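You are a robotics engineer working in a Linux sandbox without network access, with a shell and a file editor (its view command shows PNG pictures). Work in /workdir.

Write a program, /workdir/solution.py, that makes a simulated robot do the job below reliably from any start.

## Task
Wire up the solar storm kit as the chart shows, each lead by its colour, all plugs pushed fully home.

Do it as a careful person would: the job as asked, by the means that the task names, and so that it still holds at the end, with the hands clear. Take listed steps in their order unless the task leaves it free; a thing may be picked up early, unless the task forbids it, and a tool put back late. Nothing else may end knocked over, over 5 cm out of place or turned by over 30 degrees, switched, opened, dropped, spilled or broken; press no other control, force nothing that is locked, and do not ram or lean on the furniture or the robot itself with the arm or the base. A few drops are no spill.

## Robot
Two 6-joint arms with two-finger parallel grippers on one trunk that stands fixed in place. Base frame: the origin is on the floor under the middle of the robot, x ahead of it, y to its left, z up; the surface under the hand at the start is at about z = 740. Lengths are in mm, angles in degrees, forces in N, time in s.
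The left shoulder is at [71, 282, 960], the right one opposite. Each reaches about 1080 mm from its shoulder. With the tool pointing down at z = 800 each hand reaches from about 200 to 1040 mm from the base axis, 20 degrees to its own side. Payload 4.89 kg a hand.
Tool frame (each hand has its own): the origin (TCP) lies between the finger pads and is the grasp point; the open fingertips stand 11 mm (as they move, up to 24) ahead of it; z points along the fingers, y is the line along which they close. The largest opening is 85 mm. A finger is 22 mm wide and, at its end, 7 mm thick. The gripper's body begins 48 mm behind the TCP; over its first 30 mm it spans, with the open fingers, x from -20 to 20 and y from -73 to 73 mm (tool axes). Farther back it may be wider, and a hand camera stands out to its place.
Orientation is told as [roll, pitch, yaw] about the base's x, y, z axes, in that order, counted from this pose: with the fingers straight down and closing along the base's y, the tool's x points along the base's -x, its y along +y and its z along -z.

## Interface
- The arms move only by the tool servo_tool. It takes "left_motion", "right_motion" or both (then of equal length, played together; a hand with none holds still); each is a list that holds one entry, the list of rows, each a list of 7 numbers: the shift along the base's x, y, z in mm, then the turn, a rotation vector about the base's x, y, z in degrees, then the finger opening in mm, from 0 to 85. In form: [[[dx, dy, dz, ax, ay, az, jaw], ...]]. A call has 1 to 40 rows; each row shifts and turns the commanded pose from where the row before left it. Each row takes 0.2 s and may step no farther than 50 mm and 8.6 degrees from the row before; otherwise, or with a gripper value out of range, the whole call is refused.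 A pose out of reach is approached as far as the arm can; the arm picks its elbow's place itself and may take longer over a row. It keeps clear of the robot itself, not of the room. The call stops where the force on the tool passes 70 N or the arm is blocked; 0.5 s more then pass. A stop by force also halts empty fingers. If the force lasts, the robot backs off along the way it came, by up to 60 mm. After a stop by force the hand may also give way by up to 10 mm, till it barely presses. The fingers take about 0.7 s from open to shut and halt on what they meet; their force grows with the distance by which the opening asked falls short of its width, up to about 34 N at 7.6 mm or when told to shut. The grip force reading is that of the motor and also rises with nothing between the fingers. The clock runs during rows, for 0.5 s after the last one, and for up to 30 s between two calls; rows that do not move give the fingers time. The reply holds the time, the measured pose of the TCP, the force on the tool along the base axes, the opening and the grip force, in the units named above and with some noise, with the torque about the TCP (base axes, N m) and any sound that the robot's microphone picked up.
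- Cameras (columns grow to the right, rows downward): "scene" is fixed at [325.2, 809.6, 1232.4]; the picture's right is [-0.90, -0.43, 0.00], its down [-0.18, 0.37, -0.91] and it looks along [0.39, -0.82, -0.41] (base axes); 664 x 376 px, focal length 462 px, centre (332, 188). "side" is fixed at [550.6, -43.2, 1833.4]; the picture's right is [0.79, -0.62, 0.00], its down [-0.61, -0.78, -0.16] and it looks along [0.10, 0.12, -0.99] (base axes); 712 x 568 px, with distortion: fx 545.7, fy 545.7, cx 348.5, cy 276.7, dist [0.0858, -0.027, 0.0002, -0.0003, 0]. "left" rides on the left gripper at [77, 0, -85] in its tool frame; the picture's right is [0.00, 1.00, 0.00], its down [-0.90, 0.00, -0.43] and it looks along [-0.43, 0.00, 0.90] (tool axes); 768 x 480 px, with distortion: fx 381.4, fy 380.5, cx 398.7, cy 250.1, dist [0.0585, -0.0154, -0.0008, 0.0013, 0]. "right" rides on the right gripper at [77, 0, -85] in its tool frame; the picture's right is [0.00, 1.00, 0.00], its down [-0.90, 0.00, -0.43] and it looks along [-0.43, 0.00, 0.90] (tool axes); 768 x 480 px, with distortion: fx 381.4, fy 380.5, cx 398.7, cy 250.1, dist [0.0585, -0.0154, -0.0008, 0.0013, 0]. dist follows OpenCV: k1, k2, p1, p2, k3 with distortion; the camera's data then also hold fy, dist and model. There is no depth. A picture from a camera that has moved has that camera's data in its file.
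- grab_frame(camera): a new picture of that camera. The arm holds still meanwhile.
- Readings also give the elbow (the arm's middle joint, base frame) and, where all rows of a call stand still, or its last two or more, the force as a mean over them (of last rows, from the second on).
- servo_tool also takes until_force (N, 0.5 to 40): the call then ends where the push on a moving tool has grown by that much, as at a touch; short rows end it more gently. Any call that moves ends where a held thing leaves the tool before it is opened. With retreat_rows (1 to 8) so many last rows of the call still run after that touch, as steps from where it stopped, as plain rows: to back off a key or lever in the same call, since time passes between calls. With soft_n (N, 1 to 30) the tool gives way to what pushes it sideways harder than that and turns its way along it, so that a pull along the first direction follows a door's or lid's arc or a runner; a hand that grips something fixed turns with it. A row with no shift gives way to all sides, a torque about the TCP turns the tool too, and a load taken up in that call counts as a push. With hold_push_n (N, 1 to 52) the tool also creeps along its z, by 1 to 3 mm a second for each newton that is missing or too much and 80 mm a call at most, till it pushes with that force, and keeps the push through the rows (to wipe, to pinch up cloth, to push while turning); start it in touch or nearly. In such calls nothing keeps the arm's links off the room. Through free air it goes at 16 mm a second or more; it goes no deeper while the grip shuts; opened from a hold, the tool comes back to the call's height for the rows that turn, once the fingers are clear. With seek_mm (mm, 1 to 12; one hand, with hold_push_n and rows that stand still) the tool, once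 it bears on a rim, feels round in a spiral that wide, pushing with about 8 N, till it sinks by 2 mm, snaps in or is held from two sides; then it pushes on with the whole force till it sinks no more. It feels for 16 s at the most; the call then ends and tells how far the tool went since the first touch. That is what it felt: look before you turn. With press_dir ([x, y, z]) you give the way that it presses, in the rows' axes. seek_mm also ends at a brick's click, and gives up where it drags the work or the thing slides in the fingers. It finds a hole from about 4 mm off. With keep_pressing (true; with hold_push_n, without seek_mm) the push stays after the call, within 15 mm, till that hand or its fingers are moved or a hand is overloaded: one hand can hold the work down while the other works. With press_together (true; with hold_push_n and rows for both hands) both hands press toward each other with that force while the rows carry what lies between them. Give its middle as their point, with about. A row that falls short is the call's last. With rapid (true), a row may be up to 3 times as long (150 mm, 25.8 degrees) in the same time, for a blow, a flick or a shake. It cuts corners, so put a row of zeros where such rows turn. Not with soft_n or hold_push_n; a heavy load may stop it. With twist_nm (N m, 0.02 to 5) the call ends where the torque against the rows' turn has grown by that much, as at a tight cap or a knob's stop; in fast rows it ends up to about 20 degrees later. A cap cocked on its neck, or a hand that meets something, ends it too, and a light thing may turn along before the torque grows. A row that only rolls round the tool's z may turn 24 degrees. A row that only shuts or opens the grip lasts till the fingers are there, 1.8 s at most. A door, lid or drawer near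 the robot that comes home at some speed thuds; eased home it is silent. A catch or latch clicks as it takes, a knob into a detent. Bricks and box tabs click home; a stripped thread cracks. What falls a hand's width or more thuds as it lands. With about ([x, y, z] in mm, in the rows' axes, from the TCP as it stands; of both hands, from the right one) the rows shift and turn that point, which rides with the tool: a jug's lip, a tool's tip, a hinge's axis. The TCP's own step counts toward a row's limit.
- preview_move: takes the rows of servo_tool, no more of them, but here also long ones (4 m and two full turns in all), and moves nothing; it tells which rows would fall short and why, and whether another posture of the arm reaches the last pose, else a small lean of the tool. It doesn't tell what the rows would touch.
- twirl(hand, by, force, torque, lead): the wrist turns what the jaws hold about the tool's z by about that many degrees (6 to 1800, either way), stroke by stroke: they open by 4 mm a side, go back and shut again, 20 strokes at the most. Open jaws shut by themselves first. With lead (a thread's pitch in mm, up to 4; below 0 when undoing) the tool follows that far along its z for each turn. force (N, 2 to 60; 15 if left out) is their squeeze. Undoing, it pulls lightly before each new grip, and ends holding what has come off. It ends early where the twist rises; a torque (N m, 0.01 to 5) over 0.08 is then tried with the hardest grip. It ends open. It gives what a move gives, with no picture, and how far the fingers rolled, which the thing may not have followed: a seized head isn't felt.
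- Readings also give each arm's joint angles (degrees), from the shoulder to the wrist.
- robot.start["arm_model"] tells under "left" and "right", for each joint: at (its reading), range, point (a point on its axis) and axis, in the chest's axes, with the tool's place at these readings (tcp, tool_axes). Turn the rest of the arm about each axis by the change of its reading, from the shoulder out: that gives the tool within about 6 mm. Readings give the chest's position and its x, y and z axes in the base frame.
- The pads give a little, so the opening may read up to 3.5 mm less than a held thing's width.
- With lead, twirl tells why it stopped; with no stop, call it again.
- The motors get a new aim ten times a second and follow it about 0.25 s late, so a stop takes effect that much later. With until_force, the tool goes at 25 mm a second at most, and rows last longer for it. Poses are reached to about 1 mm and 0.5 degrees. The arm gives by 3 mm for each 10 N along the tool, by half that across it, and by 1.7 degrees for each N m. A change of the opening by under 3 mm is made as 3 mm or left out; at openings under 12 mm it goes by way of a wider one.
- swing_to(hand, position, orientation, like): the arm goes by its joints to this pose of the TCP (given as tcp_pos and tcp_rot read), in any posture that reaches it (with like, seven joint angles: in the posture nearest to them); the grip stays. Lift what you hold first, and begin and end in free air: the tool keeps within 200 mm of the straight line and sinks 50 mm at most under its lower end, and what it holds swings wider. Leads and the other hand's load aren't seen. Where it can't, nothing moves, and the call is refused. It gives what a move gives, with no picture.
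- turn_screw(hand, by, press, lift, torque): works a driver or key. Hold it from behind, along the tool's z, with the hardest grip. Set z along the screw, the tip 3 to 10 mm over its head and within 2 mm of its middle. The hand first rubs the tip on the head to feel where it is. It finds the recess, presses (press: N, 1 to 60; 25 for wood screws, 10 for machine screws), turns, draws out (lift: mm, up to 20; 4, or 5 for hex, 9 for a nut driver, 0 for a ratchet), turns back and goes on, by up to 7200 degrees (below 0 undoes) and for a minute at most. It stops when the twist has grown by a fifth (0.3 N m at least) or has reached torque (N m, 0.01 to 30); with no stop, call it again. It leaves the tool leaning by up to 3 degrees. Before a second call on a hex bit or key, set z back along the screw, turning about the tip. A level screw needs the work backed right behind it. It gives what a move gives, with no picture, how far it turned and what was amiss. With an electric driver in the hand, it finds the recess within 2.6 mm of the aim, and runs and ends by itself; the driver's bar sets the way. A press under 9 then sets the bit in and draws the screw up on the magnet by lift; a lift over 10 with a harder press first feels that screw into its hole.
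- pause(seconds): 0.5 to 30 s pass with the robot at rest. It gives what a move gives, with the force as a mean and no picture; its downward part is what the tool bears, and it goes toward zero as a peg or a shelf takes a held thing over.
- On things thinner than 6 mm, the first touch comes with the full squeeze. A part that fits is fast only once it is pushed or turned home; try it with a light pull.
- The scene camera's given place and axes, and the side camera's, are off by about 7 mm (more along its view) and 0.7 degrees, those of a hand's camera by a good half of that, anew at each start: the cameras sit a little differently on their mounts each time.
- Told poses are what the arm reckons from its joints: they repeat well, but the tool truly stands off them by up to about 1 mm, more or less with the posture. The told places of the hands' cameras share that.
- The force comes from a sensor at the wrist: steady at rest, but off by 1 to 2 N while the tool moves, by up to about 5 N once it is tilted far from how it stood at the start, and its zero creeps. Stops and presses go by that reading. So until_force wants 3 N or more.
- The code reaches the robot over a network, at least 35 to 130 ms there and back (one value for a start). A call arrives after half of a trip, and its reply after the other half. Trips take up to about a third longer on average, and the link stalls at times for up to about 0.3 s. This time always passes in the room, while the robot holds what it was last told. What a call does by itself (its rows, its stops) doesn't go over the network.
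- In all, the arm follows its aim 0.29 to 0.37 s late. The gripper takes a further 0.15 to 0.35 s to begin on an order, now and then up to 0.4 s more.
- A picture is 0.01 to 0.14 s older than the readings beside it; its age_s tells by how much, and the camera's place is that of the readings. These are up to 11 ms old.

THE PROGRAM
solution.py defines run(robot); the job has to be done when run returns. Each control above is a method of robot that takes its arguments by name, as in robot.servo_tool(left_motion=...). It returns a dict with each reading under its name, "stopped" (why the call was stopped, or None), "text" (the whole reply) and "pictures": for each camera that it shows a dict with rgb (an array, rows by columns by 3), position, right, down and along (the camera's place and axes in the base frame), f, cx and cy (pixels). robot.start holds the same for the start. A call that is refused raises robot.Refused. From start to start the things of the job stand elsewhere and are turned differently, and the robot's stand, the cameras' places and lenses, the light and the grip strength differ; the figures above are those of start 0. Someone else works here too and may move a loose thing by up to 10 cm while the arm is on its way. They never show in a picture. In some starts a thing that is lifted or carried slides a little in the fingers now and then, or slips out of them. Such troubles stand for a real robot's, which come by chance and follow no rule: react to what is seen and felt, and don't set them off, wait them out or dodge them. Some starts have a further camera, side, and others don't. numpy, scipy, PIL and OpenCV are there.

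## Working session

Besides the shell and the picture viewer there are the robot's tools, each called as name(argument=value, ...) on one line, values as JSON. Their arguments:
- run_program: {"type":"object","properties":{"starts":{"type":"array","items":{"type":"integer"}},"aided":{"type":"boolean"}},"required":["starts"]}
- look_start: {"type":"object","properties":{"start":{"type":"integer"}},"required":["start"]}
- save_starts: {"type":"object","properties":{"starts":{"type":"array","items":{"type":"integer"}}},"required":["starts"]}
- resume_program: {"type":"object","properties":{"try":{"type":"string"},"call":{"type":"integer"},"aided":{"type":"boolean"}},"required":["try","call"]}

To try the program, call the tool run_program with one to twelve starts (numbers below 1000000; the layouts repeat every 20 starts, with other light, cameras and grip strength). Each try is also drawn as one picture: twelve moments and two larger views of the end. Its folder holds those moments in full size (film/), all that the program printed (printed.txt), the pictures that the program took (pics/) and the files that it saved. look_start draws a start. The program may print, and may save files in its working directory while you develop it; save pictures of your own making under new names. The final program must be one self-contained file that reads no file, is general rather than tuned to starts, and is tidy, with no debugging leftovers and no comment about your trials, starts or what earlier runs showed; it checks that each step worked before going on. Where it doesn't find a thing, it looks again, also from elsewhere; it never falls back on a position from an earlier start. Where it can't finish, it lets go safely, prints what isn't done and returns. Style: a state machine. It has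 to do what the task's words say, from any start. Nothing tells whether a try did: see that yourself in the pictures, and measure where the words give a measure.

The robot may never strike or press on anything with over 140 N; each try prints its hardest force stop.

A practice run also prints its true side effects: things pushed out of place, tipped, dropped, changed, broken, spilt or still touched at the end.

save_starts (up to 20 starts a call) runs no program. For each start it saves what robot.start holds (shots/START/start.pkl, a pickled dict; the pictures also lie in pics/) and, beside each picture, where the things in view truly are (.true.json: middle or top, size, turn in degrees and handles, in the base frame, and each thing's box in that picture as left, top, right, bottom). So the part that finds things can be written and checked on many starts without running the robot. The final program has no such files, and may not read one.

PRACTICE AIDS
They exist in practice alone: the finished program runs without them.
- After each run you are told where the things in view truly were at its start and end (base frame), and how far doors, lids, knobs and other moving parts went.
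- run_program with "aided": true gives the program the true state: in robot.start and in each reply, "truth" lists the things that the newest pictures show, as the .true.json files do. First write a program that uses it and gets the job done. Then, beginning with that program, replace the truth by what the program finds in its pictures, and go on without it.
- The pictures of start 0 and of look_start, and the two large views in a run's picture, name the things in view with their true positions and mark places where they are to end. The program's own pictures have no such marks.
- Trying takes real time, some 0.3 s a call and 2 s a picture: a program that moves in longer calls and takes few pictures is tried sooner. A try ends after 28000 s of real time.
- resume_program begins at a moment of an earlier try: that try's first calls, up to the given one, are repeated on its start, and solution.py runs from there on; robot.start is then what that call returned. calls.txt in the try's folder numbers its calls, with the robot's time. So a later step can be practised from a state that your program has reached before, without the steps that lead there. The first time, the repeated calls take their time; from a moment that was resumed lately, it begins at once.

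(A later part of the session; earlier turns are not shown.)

View /workdir/v/a.png

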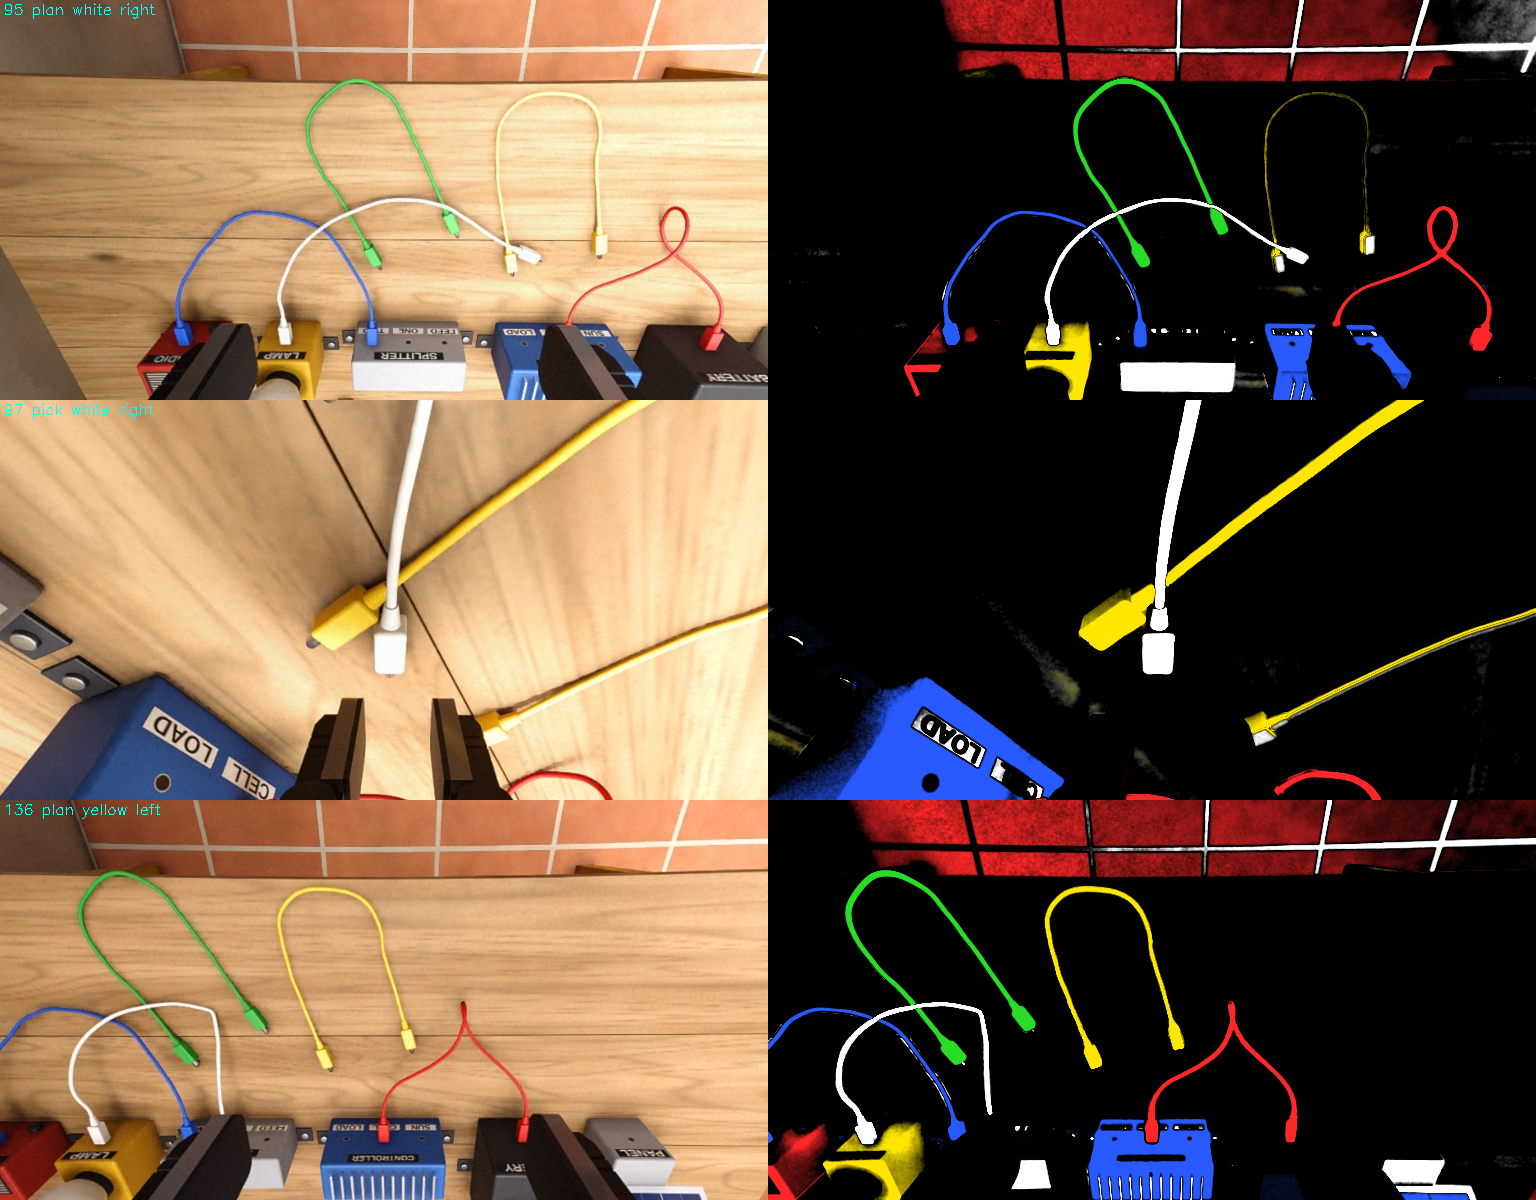

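```bash
cd /workdir && wc -l src/*.py && cat src/10_head.py src/20_view.py src/40_colour.py
```

```text
   90 src/10_head.py
   53 src/20_view.py
   99 src/30_row.py
   53 src/35_chart.py
   32 src/40_colour.py
  286 src/42_leads.py
  301 src/45_plan.py
   88 src/50_arm.py
  384 src/60_job.py
 1386 total
"""Wires up the solar storm kit as its chart shows.

The hand cameras find the row of devices, measure the ten sockets and read the
chart. Then, lead by lead: draw it out if it lies under or against something, take
a plug by its sides, push it into its socket till it snaps, let go and look whether
it sits against the device. At the end all ten plugs are looked at once more.
Lengths are in mm, angles in degrees, forces in N; places are in the base frame.
"""
import itertools
import re
from collections import Counter
from dataclasses import dataclass
from enum import Enum, auto

import cv2
import numpy as np
from scipy import ndimage
from scipy.optimize import least_squares
from scipy.spatial.transform import Rotation

COLOURS = ("red", "yellow", "white", "green", "blue")
TABLE_Z = 740.0
TABLE_DEPTH = 298.0  # from the devices' faces to the near edge
UP = np.array([0.0, 0.0, 1.0])
FINGERS_DOWN = np.diag([-1.0, 1.0, -1.0])

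# The kit: its sockets from left to right, and about how far left of CELL each lies.
SOCKETS = ("PANEL", "BATTERY", "SUN", "CELL", "LOAD", "FEED", "ONE", "TWO", "LAMP", "RADIO")
SOCKET_SPACING = np.array([310.0, 175.0, 48.0, 0.0, -48.0, -149.0, -195.0, -241.0, -350.0, -475.0])
SOCKET_HEIGHT = 45.0
TABLE_ENDS = (-675.0, 555.0)  # left of CELL
PLUG_HALF = np.array([14.0, 6.5, 6.5])  # half of a plug's body: along the pin, across, up
PLUG_TAIL = 26.0  # from the body's middle to where the cable begins
PLUG_Z = TABLE_Z + PLUG_HALF[2]
PIN_LENGTH = 10.0
CABLE_Z = TABLE_Z + 3.5
CABLE_LENGTH = 375  # from tail to tail


def unit(v):
    return np.asarray(v, float) / np.linalg.norm(v)


def turn(roll=0.0, pitch=0.0, yaw=0.0):
    return Rotation.from_euler("xyz", [roll, pitch, yaw], degrees=True).as_matrix()


def tool_axes(roll=0.0, pitch=0.0, yaw=0.0):
    return turn(roll, pitch, yaw) @ FINGERS_DOWN


def wrap(angle):
    return (angle + 180.0) % 360.0 - 180.0


def ramp(value, low, high):
    """0 at low and before it, 1 at high and beyond it."""
    return np.clip((value - low) / (high - low), 0, 1)


def flat(points):
    """Places as seen from above, as complex numbers x + iy."""
    return points[..., 0] + 1j * points[..., 1]


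def lying(places, height=CABLE_Z):
    """The points at a height over places x + iy."""
    return np.stack([np.real(places), np.imag(places), np.full(np.shape(places), height)], -1)


def unit_way(way):
    return way / abs(way)


def heading(way):
    return np.angle(way, deg=True)


def facing(yaw):
    return np.exp(1j * np.radians(yaw))


def ahead(yaw):
    return turn(yaw=yaw)[:, 0]


def gap(a, b):
    """The distance as seen from above."""
    return np.linalg.norm((np.asarray(a) - b)[..., :2], axis=-1)


# ---------------------------------------------------------------- cameras

class View:
    """One picture with its camera's place. `mount` corrects how the camera sits on the hand."""

    def __init__(self, picture, mount=None):
        self.rgb = np.ascontiguousarray(picture["rgb"][..., :3], np.float32)
        self.told_pos = np.array(picture["position"], float)
        u, _, vt = np.linalg.svd(np.array([picture[k] for k in ("right", "down", "along")], float))
        self.told_axes = u @ vt
        self.focal = np.array([picture["f"], picture.get("fy", picture["f"])], float)
        self.centre = np.array([picture["cx"], picture["cy"]], float)
        self.dist = np.array(picture.get("dist", np.zeros(5)), float)
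        self.set_mount(np.zeros(6) if mount is None else mount)

    def set_mount(self, mount):
        self.pos = self.told_pos + mount[:3] @ self.told_axes
        self.axes = Rotation.from_rotvec(mount[3:], degrees=True).as_matrix() @ self.told_axes

    def project(self, points):
        """Pixels of points; those far outside the view get a place well off the picture."""
        q = (np.asarray(points, float) - self.pos) @ self.axes.T
        depth = np.maximum(q[..., 2], 1e-3)
        x, y = np.clip(q[..., 0] / depth, -1.5, 1.5), np.clip(q[..., 1] / depth, -1.0, 1.0)
        k1, k2, p1, p2, k3 = self.dist
        r2 = x * x + y * y
        radial = 1 + r2 * (k1 + r2 * (k2 + r2 * k3))
        bent = np.stack([x * radial + 2 * p1 * x * y + p2 * (r2 + 2 * x * x),
                         y * radial + 2 * p2 * x * y + p1 * (r2 + 2 * y * y)], -1)
        return bent * self.focal + self.centre

    def rays(self, pixels):
        matrix = np.array([[self.focal[0], 0, self.centre[0]], [0, self.focal[1], self.centre[1]], [0, 0, 1]])
        flat = cv2.undistortPoints(np.asarray(pixels, float).reshape(-1, 1, 2), matrix, self.dist)[:, 0]
        rays = np.c_[flat, np.ones(len(flat))] @ self.axes
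        return rays / np.linalg.norm(rays, axis=1, keepdims=True)

    def on_plane(self, pixels, point, normal):
        rays = self.rays(pixels)
        return self.pos + rays * (np.dot(point - self.pos, normal) / (rays @ normal))[:, None]

    def sample(self, image, points, outside=0.0):
        """Values of a picture-sized image where a 2-D grid of points falls."""
        uv = self.project(points).astype(np.float32)
        return cv2.remap(image, uv[..., 0], uv[..., 1], cv2.INTER_LINEAR, borderValue=(outside,) * 4)


def grid(origin, down, across, rows, columns):
    """Points origin + r * down + c * across for all r in rows and c in columns."""
    return (np.asarray(origin, float) + np.multiply.outer(rows, np.asarray(down, float))[:, None]
            + np.multiply.outer(columns, np.asarray(across, float))[None])


# ---------------------------------------------------------------- the leads' colours

def against_wood(view, face_x):
    """The logarithm of each pixel's red, green and blue over those of the wood near it."""
    tint = np.log(cv2.GaussianBlur(view.rgb, (0, 0), 0.6) + 8)
    height, width = tint.shape[:2]
    pixels = np.mgrid[2:height:4, 2:width:4][::-1].reshape(2, -1).T
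    small = tint[2::4, 2::4]
    depth = face_x - view.on_plane(pixels, TABLE_Z * UP, UP)[:, 0].reshape(small.shape[:2])
    table = (depth > 5) & (depth < TABLE_DEPTH - 10)
    table &= small[..., 0] > np.percentile(small[table, 0], 70) - 0.7
    off = small - np.median(small[table], axis=0)
    wood = table & (abs(off[..., 0] - off[..., 1]) < 0.15) & (abs(off[..., 2] - off[..., 1]) < 0.25)
    spread = 18 * view.focal[0] / (view.pos[2] - TABLE_Z) / 4
    weight = cv2.GaussianBlur(wood.astype(np.float32), (0, 0), spread)[..., None]
    ground = (cv2.GaussianBlur(small * wood[..., None], (0, 0), spread) + 0.02 * np.median(small[wood], axis=0)) / (weight + 0.02)
    return tint - cv2.resize(ground, (width, height))


def colour_scores(view, face_x):
    """For each pixel and each of COLOURS, 0 to 1: how well it shows that colour."""
    red, green, blue = np.moveaxis(against_wood(view, face_x), -1, 0)
    warm, cool = red - green, blue - green
    sallow = ramp(-cool - 1.6 * warm, 0.1, 0.27) * ramp(cool, 0.22, 0.12)
    pale_yellow = sallow * ramp(red, -0.04, 0.02) * ramp(green, 0.03, 0.1)
    deep_yellow = ramp(-cool - 2 * np.maximum(abs(warm) - 0.08, 0), 0.2, 0.5) * ramp(green, -0.7, -0.3)
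    return np.stack([ramp(warm + np.minimum(cool + 0.1, 0), 0.12, 0.35) * ramp(red, -0.7, -0.4),
                     np.maximum(pale_yellow, deep_yellow),
                     ramp(cool, 0.06, 0.18) * ramp(green, 0.0, 0.1) * ramp(red, -0.15, -0.04) * (1 - sallow),
                     ramp(-warm - 1.5 * np.maximum(cool, 0), 0.15, 0.45) * ramp(-red, 0.03, 0.15),
                     ramp(np.minimum(cool, -2 * warm), 0.3, 0.7) * ramp(-red, 0.1, 0.3)], -1)
```

```bash
cd /workdir && cat src/50_arm.py
```

```text
# ---------------------------------------------------------------- arms

class Arm:
    """One arm with its hand camera. `pos`, `axes` and `jaw` are what it was last told."""

    CAMERA = np.array([77.0, 0.0, -85.0])
    TRAVEL_Z = 880.0

    def __init__(self, robot, side, sounds):
        self.robot, self.side, self.sounds = robot, side, sounds
        self.reply = robot.start
        self.pos, self.axes = self.measured()
        self.jaw = 85.0
        self.mount = np.zeros(6)

    def read(self, name):
        return np.array(self.reply[f"{self.side}_{name}"], float)

    def measured(self):
        return self.read("tcp_pos"), tool_axes(*self.read("tcp_rot"))

    def listen(self, reply):
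        for line in reply["text"].splitlines():
            if line.startswith("heard"):
                self.sounds.extend(re.findall("snap|pop", line))
        return reply

    def servo(self, rows, **options):
        """Plays the rows; True if they ran to their end."""
        for first in range(0, len(rows), 40):
            motion = {f"{self.side}_motion": [rows[first:first + 40]]}
            self.reply = self.listen(self.robot.servo_tool(**motion, **options))
            cut_short = self.reply["stopped"] or "out of reach" in self.reply["text"]
            if cut_short:
                break
        if cut_short or "hold_push_n" in options:
            self.pos, self.axes = self.measured()
        return not cut_short

    def travel(self, poses, jaw=None, step=45.0, rest=0, **options):
        """Goes in straight lines through the poses (place, axes); True if nothing stopped it."""
        self.jaw = self.jaw if jaw is None else float(jaw)
        rows = []
        for pos, axes in poses:
            shift = np.asarray(pos, float) - self.pos
            spin = Rotation.from_matrix(axes @ self.axes.T).as_rotvec(degrees=True)
            count = int(np.ceil(max(np.linalg.norm(shift) / step, np.linalg.norm(spin) / 8.0) - 1e-6))
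            rows += [[*(shift / count).tolist(), *(spin / count).tolist(), self.jaw] for _ in range(count)]
            self.pos, self.axes = np.array(pos, float), axes
        return self.servo(rows + [[0.0] * 6 + [self.jaw]] * max(rest, not rows), **options)

    def move(self, pos, **options):
        return self.travel([(pos, self.axes)], **options)

    def fly(self, pos, axes, jaw=None):
        """Goes to a pose by way of a height that clears the leads; True if it has come to rest there."""
        def above(place):
            return np.r_[place[:2], max(place[2], self.TRAVEL_Z)]

        def arrived():
            place, turned = self.measured()
            return np.linalg.norm(place - pos) < 2.5 and Rotation.from_matrix(turned @ axes.T).magnitude() < 0.03

        ran = self.travel([(above(self.pos), self.axes), (above(pos), axes), (pos, axes)], jaw, rest=1)
        if ran and not arrived():
            self.travel([], rest=2)
            self.pos, self.axes = self.measured()
            self.travel([(pos, axes)], rest=1)
        return arrived()

    def grip(self, jaw):
        """Sets the fingers and tells their opening."""
        self.travel([], jaw)
        return float(self.read("opening"))

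    def lower(self, pos):
        """Comes down till it touches something; tells how far above pos it stays."""
        self.move(pos, step=5, until_force=5)
        return self.measured()[0][2] - pos[2]

    def look(self):
        return View(self.listen(self.robot.grab_frame(camera=self.side))["pictures"][self.side], self.mount)

    def look_from(self, camera, axes):
        self.fly(camera - axes @ self.CAMERA, axes, 85)
        return self.look()
```

```bash
cd /workdir && cat src/60_job.py
```

```text
# ---------------------------------------------------------------- the job

class State(Enum):
    FIND_KIT = auto()
    READ_CHART = auto()
    MEASURE = auto()
    SURVEY = auto()
    CHOOSE = auto()
    PLAN = auto()
    SLIDE = auto()
    PICK = auto()
    SET_DOWN = auto()
    CARRY = auto()
    INSERT = auto()
    WITHDRAW = auto()
    RELEASE = auto()
    INSPECT = auto()
    FINISH = auto()


class Job:
    """The state machine: each state has a method of its name, which returns the next state."""

    # From where the sockets are measured: the camera's place from the controller's foot, then roll, pitch and yaw.
    SOCKET_VIEWS = {"left": [([-190, 330, 120], (0, -38, -18)), ([-175, 190, 160], (0, -22, 20)),
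                             ([-200, 110, 95], (0, -48, -15)), ([-190, -20, 130], (10, -35, 10))],
                    "right": [([-190, -490, 120], (0, -38, 18)), ([-175, -350, 160], (0, -22, -20)),
                              ([-200, -260, 95], (0, -48, 15)), ([-190, -110, 130], (-10, -35, -8))]}
    # From where a lead is sought: the camera's place from the foot of the devices' faces, and the pitch.
    LEAD_VIEWS = [([-345, 0, 420], -3), ([-280, 90, 400], 4), ([-360, -110, 350], -12),
                  ([-345, 320, 420], -3), ([-345, -320, 420], -3)]
    HOVER = 45.0
    DROOP = 1.2  # of a held plug's pin
    PUSH_N = 24.0
    MAX_SETBACKS = 14  # for one lead

    def __init__(self, robot):
        self.sounds = []
        self.arms = {side: Arm(robot, side, self.sounds) for side in ("left", "right")}
        self.arm = None
        self.controller = self.wiring = self.sockets = None
        self.seated = set()  # sockets whose plug was seen to be home
        self.presses = Counter()  # by socket, how often its plug was pressed again
        self.inspected = False
        self.leads = {}  # by colour, as last seen
        self.whereabouts = {}  # by colour, the y to look at
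        self.trouble = {}  # by colour, how hard its best move looked since the last one was made
        self.setbacks = Counter()
        self.refused = {colour: [] for colour in COLOURS}  # places where a grip came to nothing
        self.colour = self.move = None  # the work in hand
        self.held = None  # the TCP from the middle of the held plug, in the plug's axes

    # ------------------------------------------------------------ helpers

    def park(self, arm):
        aside = 480 if arm.side == "left" else -540
        arm.fly(self.controller + [-260, aside, 260], tool_axes(), 85)

    def use(self, side):
        """Makes one arm the working one, with the other out of its way."""
        if self.arm is not self.arms[side]:
            self.park(self.arms["right" if side == "left" else "left"])
            self.arm = self.arms[side]
        return self.arm

    def side_of(self, sockets):
        return "left" if self.sockets[list(sockets), 1].mean() > self.controller[1] - 20 else "right"

    def colour_of(self, socket):
        return next(colour for colour, pair in self.wiring.items() if socket in pair)

    def unfinished(self):
        return [colour for colour in COLOURS if not (self.wiring and self.seated.issuperset(self.wiring[colour]))]

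    def workable(self):
        return [colour for colour in self.unfinished() if self.setbacks[colour] < self.MAX_SETBACKS]

    def is_home(self, plug):
        """Each further press that a plug has had leaves more of a seeming gap to the camera's error."""
        return plug.pos[0] > home(self.sockets, plug.socket).pos[0] - 3.5 - 0.7 * min(self.presses[plug.socket], 3)

    def setback(self, place=None):
        self.setbacks[self.colour] += 1
        if place is not None:
            self.refused[self.colour].append(flat(place))
        return State.CHOOSE

    def overlook(self, side, y, offset, pitch):
        """Looks down on the table and notes the leads that show well; returns the sight and all leads in it."""
        camera = self.controller + [offset[0], np.clip(y + offset[1] - self.controller[1], -460, 400), offset[2]]
        side = side if abs(camera[1]) < 130 else "left" if camera[1] > 0 else "right"
        sight = Sight(self.use(side).look_from(camera, tool_axes(pitch=pitch)), self.sockets)
        leads = sight.leads({colour: [home(self.sockets, socket) if socket in self.seated else None for socket in pair]
                             for colour, pair in self.wiring.items()})
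        for colour, lead in leads.items():
            y = lead.outline().imag.mean()
            if colour not in self.leads or (lead.whole() and abs(y - camera[1]) < 270):
                self.leads[colour], self.whereabouts[colour] = lead, y
        return sight, leads

    def seek_lead(self):
        """A sight of the lead in hand with all leads in it, if need be from several places; None if it is nowhere."""
        sockets = list(self.wiring[self.colour])
        target = self.sockets[sockets, 1].mean()
        best, first = None, self.setbacks[self.colour] // 3 % 3
        for count, (offset, pitch) in enumerate(self.LEAD_VIEWS[first:] + self.LEAD_VIEWS[:first], 1):
            y = best[1][self.colour].outline().imag.mean() if best else self.whereabouts.get(self.colour, target)
            sight, leads = self.overlook(self.side_of(sockets), 0.8 * y + 0.2 * target, offset, pitch)
            if self.colour in leads and (best is None or leads[self.colour].whole()):
                best = sight, leads
            if best and (best[1][self.colour].whole() or count >= 3):
                break
        return best

    def order_cost(self, order):
        """How many more moves it would take to wire the leads in this order. Those on top had best go first."""
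        first = order[0]
        cost = self.trouble.get(first, 0) + 0.3 * max(self.setbacks[first] - 3, 0)
        cost -= 1.5 * len(self.seated.intersection(self.wiring[first])) + 0.5 * (first == self.colour)
        leads = {colour: self.leads[colour] for colour in order if colour in self.leads}
        for colour, lead in leads.items():
            earlier, later = order[:order.index(colour)], order[order.index(colour) + 1:]
            cost += 5 * len(lead.under().intersection(later))
            cost += 2 * any(other in later for other, _, _ in lead.underpasses)
            cost -= 2 * (colour == first and any(colour in leads[other].under() for other in lead.under() & leads.keys()))
            loops = sum(would_cover(self.sockets[list(self.wiring[other])], lead) for other in earlier)
            way = abs(lead.outline().imag.mean() - self.sockets[list(self.wiring[colour]), 1].mean())
            cost += 0.4 * loops + (0.5 + way / 250) * (loops > 0)
        return cost

    def next_colour(self):
        return min(itertools.permutations(self.workable()), key=self.order_cost)[0]

    def pin_depth(self):
        """How far the held plug's pin is in its socket, going by the hand's place."""
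        pos, axes = self.arm.measured()
        middle = pos - axes @ tool_axes(pitch=GRIP_PITCH).T @ self.held
        return middle[0] - self.move.goal.pos[0] + PIN_LENGTH

    def holding_pose(self, plug, height=0.0):
        """The hand's pose when it holds a plug at its place, or so much above it."""
        return plug.pos + turn(yaw=plug.yaw) @ self.held + height * UP, tool_axes(pitch=GRIP_PITCH, yaw=plug.yaw)

    def holding(self):
        return 11.3 < self.arm.read("opening") < 14.8

    def push(self, force):
        """Pushes the held plug straight on; True if it snapped in."""
        self.arm.move(self.arm.pos + [PIN_LENGTH - self.pin_depth() + force / 3 + 7, 0, 0], step=1.25, until_force=force)
        return "snap" in self.sounds

    def feel(self, reach):
        """Feels for the hole with the held plug's pin; True if the plug snapped in."""
        self.arm.servo([[0.0] * 7] * 5, hold_push_n=self.PUSH_N + 2, seek_mm=reach, press_dir=[1, 0, 0])
        return "snap" in self.sounds

    def rock(self, pitches):
        """Pushes a plug that sticks askew at several pitches about its pin, till it is in or slides in the fingers."""
        arm, pivot = self.arm, self.sockets[self.move.goal.socket] + [2, 0, 0]
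        for pitch in pitches:
            axes = tool_axes(pitch=GRIP_PITCH + pitch)
            arm.travel([(pivot + axes @ arm.axes.T @ (arm.pos - pivot), axes)], rest=1, until_force=20)
            if self.push(self.PUSH_N + 8) or self.pin_depth() > PIN_LENGTH + 1.5:
                break

    def look_at_sockets(self, sockets):
        """The plug that sticks in each of these neighbouring sockets, or None."""
        self.use(self.side_of(sockets)).fly(self.sockets[sockets].mean(0) + [-42, 0, 72], tool_axes(pitch=GRIP_PITCH), 26)
        sight = Sight(self.arm.look(), self.sockets)
        return {socket: sight.plug_in(self.colour_of(socket), socket) for socket in sockets}

    def press_again(self, plug):
        self.colour, self.move = self.colour_of(plug.socket), Transfer(plug, home(self.sockets, plug.socket))
        self.seated.discard(plug.socket)
        self.presses[plug.socket] += 1
        self.setbacks[self.colour] += 1
        return State.PICK if self.setbacks[self.colour] < self.MAX_SETBACKS else State.CHOOSE

    # ------------------------------------------------------------ states

    def find_kit(self):
        for side, place, pitch in (("left", [560, 200, 1050], -20), ("right", [520, -100, 1050], -20),
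                                   ("left", [470, 300, 1100], -30), ("right", [470, -250, 1100], -30)):
            self.arms[side].fly(place, tool_axes(pitch=pitch), 85)
            self.controller = find_controller(self.arms[side].look())
            if self.controller is not None:
                return State.READ_CHART
        print("The kit's controller was not found.")
        return State.FINISH

    def read_chart(self):
        for side, offset in (("left", [-120, -20, 350]), ("left", [-100, -110, 340]),
                             ("right", [-130, -150, 370]), ("right", [-100, -60, 330])):
            self.use(side).fly(self.controller + offset, tool_axes(pitch=-58), 85)
            self.wiring = read_chart(self.arm.look(), self.controller)
            if self.wiring is not None:
                return State.MEASURE
        print("The chart could not be read.")
        return State.FINISH

    def measure(self):
        guess = self.controller + np.c_[np.zeros(10), SOCKET_SPACING, np.full(10, SOCKET_HEIGHT)]
        views = [(side, self.use(side).look_from(self.controller + offset, tool_axes(*angles)))
                 for side, stations in self.SOCKET_VIEWS.items() for offset, angles in stations]
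        self.sockets, mounts, counts = measure_sockets(views, guess)
        for offset, angles in (([-170, 40, 70], (0, -40, -12)), ([-150, -40, 110], (0, -28, 12))):
            missing = np.flatnonzero(counts < 2)
            for socket in missing:
                arm = self.use(self.side_of([socket]))
                views.append((arm.side, arm.look_from(guess[socket] + offset, tool_axes(*angles))))
            if len(missing):
                self.sockets, mounts, counts = measure_sockets(views, guess)
        if not counts.all():
            print("Sockets not found:", ", ".join(SOCKETS[k] for k in np.flatnonzero(counts == 0)))
            return State.FINISH
        for side, arm in self.arms.items():
            arm.mount = mounts[side]
        return State.SURVEY

    def survey(self):
        for side, aside in (("right", -250), ("left", 130)):
            self.overlook(side, self.controller[1] + aside, *self.LEAD_VIEWS[0])
        return State.CHOOSE

    def choose(self):
        if "pop" in self.sounds:
            return State.INSPECT
        if not self.workable():
            return State.FINISH if self.inspected else State.INSPECT
        self.colour = self.next_colour()
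        return State.PLAN

    def plan(self):
        colour, setbacks, weighed = self.colour, self.setbacks[self.colour], self.colour in self.trouble
        cost, found = np.inf, self.seek_lead()
        if found is not None:
            planner = Planner(*found, colour, self.wiring, self.seated, self.refused[colour], max(setbacks - 4, 0))
            cost, self.move = planner.best_move(0.6 + 0.3 * setbacks)
        self.trouble[colour] = np.clip(cost - 1.2, 0, 7)
        if np.isinf(cost):
            return self.setback()
        if not weighed and self.next_colour() != colour:
            return State.CHOOSE
        self.trouble.clear()
        self.inspected = False
        spare, side = {side: spare_reach(side, *self.move.wrists()) for side in self.arms}, self.side_of(self.wiring[colour])
        self.use(side if spare[side] > 0 else max(spare, key=spare.get))
        return State.SLIDE if isinstance(self.move, Slide) else State.PICK

    def slide(self):
        arm, pull = self.arm, self.move
        up = (CABLE_GRIP_Z - CABLE_Z) * UP
        if not arm.fly(pull.start + up + self.HOVER * UP, tool_axes(yaw=pull.start_yaw), 26):
            return self.setback(pull.start)
        start = Sight(arm.look(), self.sockets).cable_near(self.colour, pull.start, pull.start_yaw)
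        if start is None:
            return self.setback(pull.start)
        arm.move(start + up + 25 * UP)
        if arm.lower(start + up) > 3.5 or not 0.15 < arm.grip(0) < 6:
            arm.grip(26)
            return self.setback(pull.start)
        axes, lift = tool_axes(yaw=pull.end_yaw), pull.lift * UP
        if arm.travel([(arm.pos + lift, arm.axes), (pull.end + up + lift, axes)], step=20):
            arm.lower(pull.end + up + UP)
        arm.grip(26)
        self.whereabouts[self.colour] += 0.6 * (pull.end[1] - self.whereabouts[self.colour])
        return self.setback()

    def pick(self):
        arm, plug, self.held = self.arm, self.move.plug, GRIP
        if not arm.fly(*self.holding_pose(plug, self.HOVER), 22):
            return self.setback(plug.pos)
        if plug.socket is None:
            plug = Sight(arm.look(), self.sockets).refit(self.colour, plug)
            if plug.match < 0.5:
                return self.setback(self.move.plug.pos)
            self.move.plug = plug
        arm.travel([self.holding_pose(plug, 28)])
        short = arm.lower(self.holding_pose(plug)[0])
        if short < 3.5:
            arm.grip(0)
        if not self.holding():
            arm.grip(22)
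            return self.setback(plug.pos)
        self.held = GRIP + short * UP * (short > 1.2)
        if plug.socket is not None:
            return State.INSERT
        arm.move(arm.pos - 5 * UP, step=2.5)  # pressed to the table, a plug that lay aslant comes level
        return State.SET_DOWN if self.move.goal.socket is None else State.CARRY

    def set_down(self):
        arm, goal, lift = self.arm, self.move.goal, self.move.lift
        raised = np.r_[arm.pos[:2], self.holding_pose(goal, lift)[0][2]]
        arm.travel([(raised, arm.axes), self.holding_pose(goal, lift), self.holding_pose(goal, 20)], step=20)
        arm.lower(np.r_[arm.pos[:2], self.holding_pose(goal)[0][2]])
        arm.grip(24)
        self.whereabouts[self.colour] += 0.4 * (goal.pos[1] - self.whereabouts[self.colour])
        return self.setback()

    def carry(self):
        arm, goal = self.arm, self.move.goal
        lifted = arm.pos + self.move.lift * UP
        clear = np.r_[min(lifted[0], goal.pos[0] - 100), lifted[1:]]
        seat, axes = self.holding_pose(goal, self.DROOP)
        poses = [(lifted, arm.axes)] + [(clear, arm.axes)] * int(abs(self.move.plug.yaw) > 25)
        poses += [(seat + [-80, 0, 45], axes), (seat + [-32, 0, 12], axes), (seat + [-18, 0, 0], axes)]
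        arrived = arm.travel(poses, step=30)
        self.whereabouts[self.colour] += 0.4 * (goal.pos[1] - self.whereabouts[self.colour])
        if not self.holding():
            arm.grip(26)
            return self.setback()
        return State.INSERT if arrived else State.WITHDRAW

    def insert(self):
        self.sounds[:] = [sound for sound in self.sounds if sound != "snap"]
        if self.push(self.PUSH_N) or self.pin_depth() > PIN_LENGTH - 1.5:
            return State.RELEASE
        height = self.arm.pos[2]
        if self.holding() and self.pin_depth() < 2.5 and (self.feel(4) or self.pin_depth() < 2.5 and self.feel(8)):
            return State.RELEASE
        if not self.holding():
            return State.RELEASE
        if self.pin_depth() < 2.5:
            return State.WITHDRAW
        self.rock((0, 6, -6) if self.arm.pos[2] < height - 1.5 else (0, -6, -12, 5))
        return State.RELEASE

    def withdraw(self):
        arm, plug, goal = self.arm, self.move.plug, self.move.goal
        back = np.r_[min(arm.pos[0], goal.pos[0] - 45), arm.pos[1:]]
        arm.travel([(back, arm.axes), (back + [-60, 0, 45], arm.axes)], step=30)
        self.refused[self.colour].append(flat(plug.pos))
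        self.move = Transfer(goal, plug if plug.socket is None else Plug(lying(flat(goal.pos) - 100, PLUG_Z), 0.0))
        return State.SET_DOWN

    def release(self):
        socket = self.move.goal.socket
        self.arm.grip(26)
        self.arm.move(self.arm.pos + [-16, 0, 50], step=25)
        plug = Sight(self.arm.look(), self.sockets).plug_in(self.colour, socket)
        if plug is None:
            return self.setback()
        if not self.is_home(plug) or ("snap" not in self.sounds and self.move.plug.socket is None):
            return self.press_again(plug)
        self.seated.add(socket)
        return State.CHOOSE

    def inspect(self):
        self.sounds.clear()
        waiting = sorted(self.seated, reverse=self.arm.side == "right")
        while waiting:
            group = [socket for socket in waiting if gap(self.sockets[socket], self.sockets[waiting[0]]) < 145]
            waiting = waiting[len(group):]
            for socket, plug in self.look_at_sockets(group).items():
                if plug is None:
                    self.seated.discard(socket)
                    self.leads.pop(self.colour_of(socket), None)
                    self.setbacks[self.colour_of(socket)] += 1
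                elif not self.is_home(plug):
                    return self.press_again(plug)
        self.inspected = True
        return State.CHOOSE

    def finish(self):
        if self.arm is not None:
            if self.arm.jaw == 0:
                self.arm.lower(np.r_[self.arm.pos[:2], PLUG_Z + GRIP[2]])
                self.arm.grip(26)
            self.park(self.arm)
        for colour in self.unfinished():
            print(f"Not done: the {colour} lead is not plugged in at both ends.")


def run(robot):
    job, state = Job(robot), State.FIND_KIT
    while state is not State.FINISH:
        try:
            state = getattr(job, state.name.lower())()
        except robot.Refused as refusal:
            print(f"Stopped in {state.name}: {refusal}")
            state = State.FINISH
    job.finish()
```

```bash
cd /workdir && cat src/42_leads.py
```

```text
# ---------------------------------------------------------------- plugs and cables in a picture

@dataclass
class Plug:
    pos: np.ndarray
    yaw: float
    match: float = 1.0
    socket: int = None  # the socket that it sits in

    def at(self, along):
        return self.pos + along * ahead(self.yaw)


def plug_probes(margin):
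    """Points in a plug's own axes: on its top, on its tail, `margin` outside its edges, beyond its pin."""
    top = np.array([[a, b, PLUG_HALF[2]] for a in np.linspace(-12.5, 12.5, 7) for b in (-4.8, 0, 4.8)])
    tail = np.array([[a, 0.0, 1.5] for a in (-19, -22, -25, -29, -33, -37)])
    rim = []
    for axis, count in enumerate((7, 5, 3)):
        for t, *sides in itertools.product(np.linspace(-0.9, 0.9, count), (-1, 1), (-1, 1)):
            rim.append(np.insert(np.delete(PLUG_HALF + margin, axis) * sides, axis, t * PLUG_HALF[axis]))
    rim += [[a, side * (4.5 + margin), 0.0] for a in (-21, -25) for side in (-1, 1)]
    beyond = np.array([[a, b, 0.0] for a in (29, 34) for b in (-4, 0, 4)])
    return top, tail, np.array(rim), beyond


def hidden_by_plug(points, eye, margin):
    """Which points (in a plug's axes) lie on a line from the eye through its body or tail."""
    rays = points - eye
    hidden = np.zeros(len(points), bool)
    for middle, half in (([0, 0, 0], PLUG_HALF), ([-26, 0, 0], np.array([12.0, 3.5, 3.5]))):
        cuts = (np.array([-half - 0.7 * margin, half + 0.7 * margin]) + middle - eye)[:, None] / (rays + 1e-9)
        hidden |= cuts.min(0).max(1) < cuts.max(0).min(1)
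    return hidden


def fit_plug(view, body, cable, guess, yaws, shifts, margin):
    """The best match of a level plug among the guess's turns and shifts, in a body's and a cable's colour scores."""
    top, tail, rim, beyond = plug_probes(margin)
    places, yaws = guess.pos + shifts, guess.yaw + np.asarray(yaws, float)
    matches = []
    for yaw in yaws:
        axes = turn(yaw=yaw)
        around = rim[~hidden_by_plug(rim, (view.pos - guess.pos) @ axes, margin)]
        on_top, on_tail, beside, in_front = (
            view.sample(image, places[:, None] + probes @ axes.T).mean(1)
            for image, probes in ((body, top), (cable, tail), (body, around), (cable, beyond)))
        matches.append(on_top * (0.5 + 0.5 * on_tail) - beside - 0.3 * in_front)
    matches = np.array(matches)
    turned, shifted = np.unravel_index(matches.argmax(), matches.shape)
    weights = np.clip(matches - matches.max() + 0.04, 0, None)
    weights *= np.outer(abs(yaws - yaws[turned]) < 10, gap(places, places[shifted]) < 5)
    weights /= weights.sum()
    return Plug(weights.sum(0) @ places, wrap(weights.sum(1) @ yaws), matches.max())


def square(reach, step):
    ticks = np.arange(-reach, reach + step / 2, step)
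    return grid(np.zeros(3), [1, 0, 0], [0, 1, 0], ticks, ticks).reshape(-1, 3)


def resample(line, step):
    run = np.r_[0, np.cumsum(abs(np.diff(line)))]
    return np.interp(np.arange(0, run[-1] + 1e-6, step), run, line)


def crossings(lines, other):
    """For each pair of segments of a line (or each of several) and another: +1 or -1 by how they cross, else 0."""
    along, across = np.diff(lines)[..., None], np.diff(other)
    offset = other[:-1] - lines[..., :-1, None]
    slant = (along.conj() * across).imag + 1e-9
    here, there = (offset.conj() * across).imag / slant, (offset.conj() * along).imag / slant
    return np.sign(slant) * (here >= 0) * (here < 1) * (there >= 0) * (there < 1)


@dataclass
class Lead:
    """A lead as seen: its left and right plug, the cable between them, and where others lie over it."""
    colour: str
    plugs: list
    path: np.ndarray  # a place x + iy for each mm
    underpasses: list  # for each: the upper lead's colour, the place, and +1 or -1 by the way they cross

    def whole(self):
        return all(plug.match > 0 for plug in self.plugs)

    def outline(self):
        """The lead from pin to pin."""
        first, last = ([flat(plug.at(PLUG_HALF[0] + 4))] if plug.socket is None else [] for plug in self.plugs)
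        return resample(np.r_[first, self.path, last], 3.0)

    def passes_under(self, colour):
        """How often it passes under another lead; in and out again counts as never."""
        return sum(sign for upper, _, sign in self.underpasses if upper == colour)

    def under(self):
        """The colours that it would take along if lifted."""
        return {colour for colour in COLOURS if self.passes_under(colour)}

    def runs_rightward(self):
        """Whether the first plug belongs on the left if the loop is to stay untwisted."""
        line = self.outline()
        area = (line.conj() * np.roll(line, -1)).imag.sum() / 2
        return area + 30 * (line[0] - line[-1]).imag > 0


class Sight:
    """What one picture shows of the leads, mapped onto the plane of the table."""

    CELL = 2.0

    def __init__(self, view, sockets):
        self.view, self.sockets = view, sockets
        self.face_x = sockets[:, 0].mean()
        scores = colour_scores(view, self.face_x)
        self.scores = {colour: np.ascontiguousarray(scores[..., k]) for k, colour in enumerate(COLOURS)}
        ends = np.clip(view.pos[1] + np.array([-520, 520]), *(sockets[3, 1] + np.array(TABLE_ENDS)))
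        self.points = grid([self.face_x, 0, CABLE_Z], [-1, 0, 0], [0, 1, 0],
                           np.arange(0, TABLE_DEPTH + 110, self.CELL), np.arange(*ends, self.CELL))
        self.depth = self.face_x - self.points[..., 0]
        self.unseen = (view.sample(np.zeros_like(scores[..., 0]), self.points, 1.0) > 0) | (self.depth < 8)
        self.overhang = self.depth > TABLE_DEPTH - 7
        self.maps = {colour: self.colour_map(colour) for colour in COLOURS}

    def tones(self, points):
        """Warmth, coolness and lightness where a 2-D grid of points falls."""
        red, green, blue = np.moveaxis(np.log(self.view.sample(self.view.rgb, points) + 8), -1, 0)
        return np.stack([red - green, 0.7 * (blue - green), 0.5 * (red + green)], -1)

    def colour_map(self, colour):
        """A colour's scores by cell. Against the floor, only what looks just like the lead on the table counts."""
        scores = self.view.sample(self.scores[colour], self.points) * ~self.unseen
        sure = (scores > 0.9) & (self.depth > 30) & ~self.overhang
        if not sure.any():
            return scores * ~self.overhang
        tones = cv2.GaussianBlur(self.tones(self.points), (0, 0), 0.6)
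        unlike = np.linalg.norm(tones - np.median(tones[sure], axis=0), axis=-1)
        return scores * np.where(self.overhang, ramp(unlike, 0.5, 0.25), 1)

    def body_scores(self, colour):
        """In a glare, a yellow plug's top is white."""
        return np.clip(self.scores[colour] + self.scores["white"] * (colour == "yellow"), 0, 1)

    def read(self, cells, places):
        """A map's values at places x + iy."""
        offset = (np.asarray(places) - flat(self.points[0, 0])) / self.CELL
        values = ndimage.map_coordinates(cells, [-offset.real.ravel(), offset.imag.ravel()], order=1, mode="nearest")
        return values.reshape(offset.shape)

    def behind(self, point):
        """The place on the map that a point hides from the camera."""
        ray = point - self.view.pos
        return flat(point + ray * (CABLE_Z - point[2]) / ray[2])

    def tail(self, plug):
        """Where on the map a plug's cable begins, and the way it runs."""
        start = self.behind(plug.at(-PLUG_TAIL))
        return start, unit_way(start - self.behind(plug.pos))

    def refit(self, colour, plug):
        """A plug found anew from close by, near where it was thought to be."""
        body, cable = self.body_scores(colour), self.scores[colour]
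        plug = fit_plug(self.view, body, cable, plug, np.arange(-24, 25, 6), square(16, 2), 3.0)
        return fit_plug(self.view, body, cable, plug, np.arange(-6, 6.1, 1.5), square(3, 0.5), 1.0)

    def plug_in(self, colour, socket):
        """The plug of a colour that sticks in a socket, home or not; None if there is none."""
        home = Plug(self.sockets[socket] - [PLUG_HALF[0], 0, 0], 0.0)
        shifts = grid(np.zeros(3), [1, 0, 0], [0, 1, 0], np.arange(-12, 4.1, 0.5), np.arange(-2, 2.1, 0.5))
        plug = fit_plug(self.view, self.scores[colour], self.scores[colour], home, [0], shifts.reshape(-1, 3), 1.0)
        return Plug(plug.pos, 0.0, plug.match, socket) if plug.match > 0.35 else None

    def cable_near(self, colour, point, yaw):
        """The middle of the cable that runs along yaw within 15 mm beside a point; None if there is none."""
        offsets = np.arange(-15, 15.1, 0.5)
        strip = grid(point, ahead(yaw), ahead(yaw + 90), np.arange(-3, 3.1), offsets)
        labels, count = ndimage.label(self.view.sample(self.scores[colour], strip).mean(0) > 0.4)
        middles = [offsets[labels == k].mean() for k in range(1, count + 1)]
        return point + min(middles, key=abs) * ahead(yaw + 90) if middles else None

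    def loose_plugs(self, colour):
        """The plugs of a colour that lie on the table, the best match first."""
        body, cable = self.body_scores(colour), self.scores[colour]
        points = self.points + (PLUG_Z + PLUG_HALF[2] - CABLE_Z) * UP
        thick = cv2.GaussianBlur(self.view.sample(body, points), (0, 0), 4.5 / self.CELL) * ~self.unseen
        thick *= (self.depth > 11) & (self.depth < TABLE_DEPTH - 14)
        thick *= cv2.dilate(self.maps[colour], np.ones((15, 15))) > 0.5
        peaks = np.argwhere((thick == ndimage.maximum_filter(thick, 13)) & (thick > 0.5))
        found = []
        for row, column in sorted(peaks, key=lambda peak: -thick[tuple(peak)])[:6]:
            plug = Plug(points[row, column] - PLUG_HALF[2] * UP, 0.0)
            plug = fit_plug(self.view, body, cable, plug, np.arange(0, 360, 15), square(9, 3), 4.0)
            found.append(fit_plug(self.view, body, cable, plug, np.arange(-9, 10, 3), square(3, 1), 2.0))
        plugs = []
        for plug in sorted(found, key=lambda p: -p.match):
            if plug.match > 0.57 and all(gap(plug.pos, other.pos) > 18 for other in plugs):
                plugs.append(plug)
        return plugs

    def follow(self, colour, plug, goals=()):
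        """The way of a cable from a plug, to the tail of one of the goals if it gets there, else as far as it shows.

        Many ways are grown step by step; each gains on the cable's colour and loses on bare table and in bends.
        """
        step, bends = 6.0, np.array([0, 5, -5, 11, -11, 19, -19, 30, -30])
        hidden = np.maximum(np.max([m for c, m in self.maps.items() if c != colour], axis=0), self.unseen)
        gains = np.maximum(self.maps[colour], np.maximum(0.42 * hidden, 0.3 * self.overhang))
        gains = cv2.GaussianBlur(gains.astype(np.float32), (0, 0), 1.0) - 0.45
        start, way = self.tail(plug)
        places, ways, totals = np.array([start]), np.array([way]), np.zeros(1)
        history, best = [], (0.0, 0, 0)
        while len(history) * step < 1.18 * CABLE_LENGTH:
            parents = np.repeat(np.arange(len(places)), len(bends))
            ways = np.outer(ways, facing(bends)).ravel()
            places = places[parents] + step * ways
            totals = np.add.outer(totals, -0.5 * (bends / 30) ** 2).ravel() + self.read(gains, places)
            order = np.argsort(-totals)
            bins = np.round(places / 2.5) + np.round(heading(ways) / 12) / 64
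            kept = order[np.sort(np.unique(bins[order], return_index=True)[1])[:250]]
            places, ways, totals = places[kept], ways[kept], totals[kept]
            history.append((places, parents[kept]))
            worth = totals + sum(10 * ramp(abs(places - end), 9, 4) * ((ways / back).real < -0.6)
                                 for end, back in map(self.tail, goals))
            best = max(best, (worth.max(), len(history), worth.argmax()))
        path, index = [], best[2]
        for places, parents in history[:best[1]][::-1]:
            path.append(places[index])
            index = parents[index]
        return resample(np.array([start] + path[::-1]), 1.0)

    def lead(self, colour, left, right):
        """A lead, or None, given the plug or None in either of its sockets. A plug not made out has the match 0."""
        plugs = ([plug for plug in (left, right) if plug] + self.loose_plugs(colour))[:2]
        if not plugs:
            return None
        path = self.follow(colour, plugs[0], plugs[1:])
        if len(plugs) == 2 and abs(path[-1] - self.tail(plugs[1])[0]) > 9:
            back = self.follow(colour, plugs[1], plugs[:1])
            if abs(back[-1] - path[0]) < 9:
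                path = back[::-1]
            elif len(path) + len(back) < CABLE_LENGTH + 70 or plugs[1].match > 0.85:
                path = resample(np.r_[path, back[max(CABLE_LENGTH - len(path), 30)::-1]], 1.0)
            else:
                plugs.pop()
        if len(plugs) == 1:
            if self.face_x - path[-1].real > TABLE_DEPTH - 16:  # the rest hangs over the edge
                path = np.r_[path, path[-1] - np.arange(1, CABLE_LENGTH + 40 - len(path))]
            if len(path) < 100:
                return None
            guess = Plug(lying(path[-14], PLUG_Z), heading(path[-1] - path[-36]), 0.0)
            plug = fit_plug(self.view, self.body_scores(colour), self.scores[colour], guess,
                            np.arange(-30, 31, 6), square(12, 2), 2.0)
            plugs.append(plug if plug.match > 0.57 and self.face_x - plug.pos[0] < TABLE_DEPTH - 14 else guess)
            path = path[:-40]
        lead = Lead(colour, plugs, path, [])
        return lead if left or (not right and lead.runs_rightward()) else Lead(colour, plugs[::-1], path[::-1], [])

    def lies_on_top(self, line, other, place):
        """Whether a line shows its own colour where it crosses another, rather than the other's."""
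        def tone(places):
            return np.median(self.tones(lying(places)[None])[0], axis=0)

        def tone_nearby(own, foreign):
            distance = abs(own - place) + 200 * (abs(own[:, None] - foreign).min(1) < 7)
            return tone(own[np.argsort(distance)[:10]])

        both = np.r_[resample(line, 0.5), resample(other, 0.5)]
        seen = tone(both[abs(both - place) < 2.5])
        misses = [np.linalg.norm((seen - tone_nearby(*pair)) * [1, 1, 0.4]) for pair in ((line, other), (other, line))]
        return misses[0] < misses[1]

    def leads(self, seated):
        """All leads that show, with their underpasses, given by colour the plug or None in either socket."""
        leads = [lead for lead in (self.lead(colour, *seated[colour]) for colour in COLOURS) if lead]
        for one, two in itertools.combinations(leads, 2):
            line, other = one.outline(), two.outline()
            signs = crossings(line, other)
            for k, j in np.argwhere(signs):
                pieces = np.linspace(line[k], line[k + 1], 7)[:, None], np.linspace(other[j], other[j + 1], 7)
                place = pieces[0][abs(pieces[0] - pieces[1]).min(1).argmin(), 0]
                if self.lies_on_top(line, other, place):
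                    two.underpasses.append((one.colour, place, -signs[k, j]))
                else:
                    one.underpasses.append((two.colour, place, signs[k, j]))
        return {lead.colour: lead for lead in leads}
```

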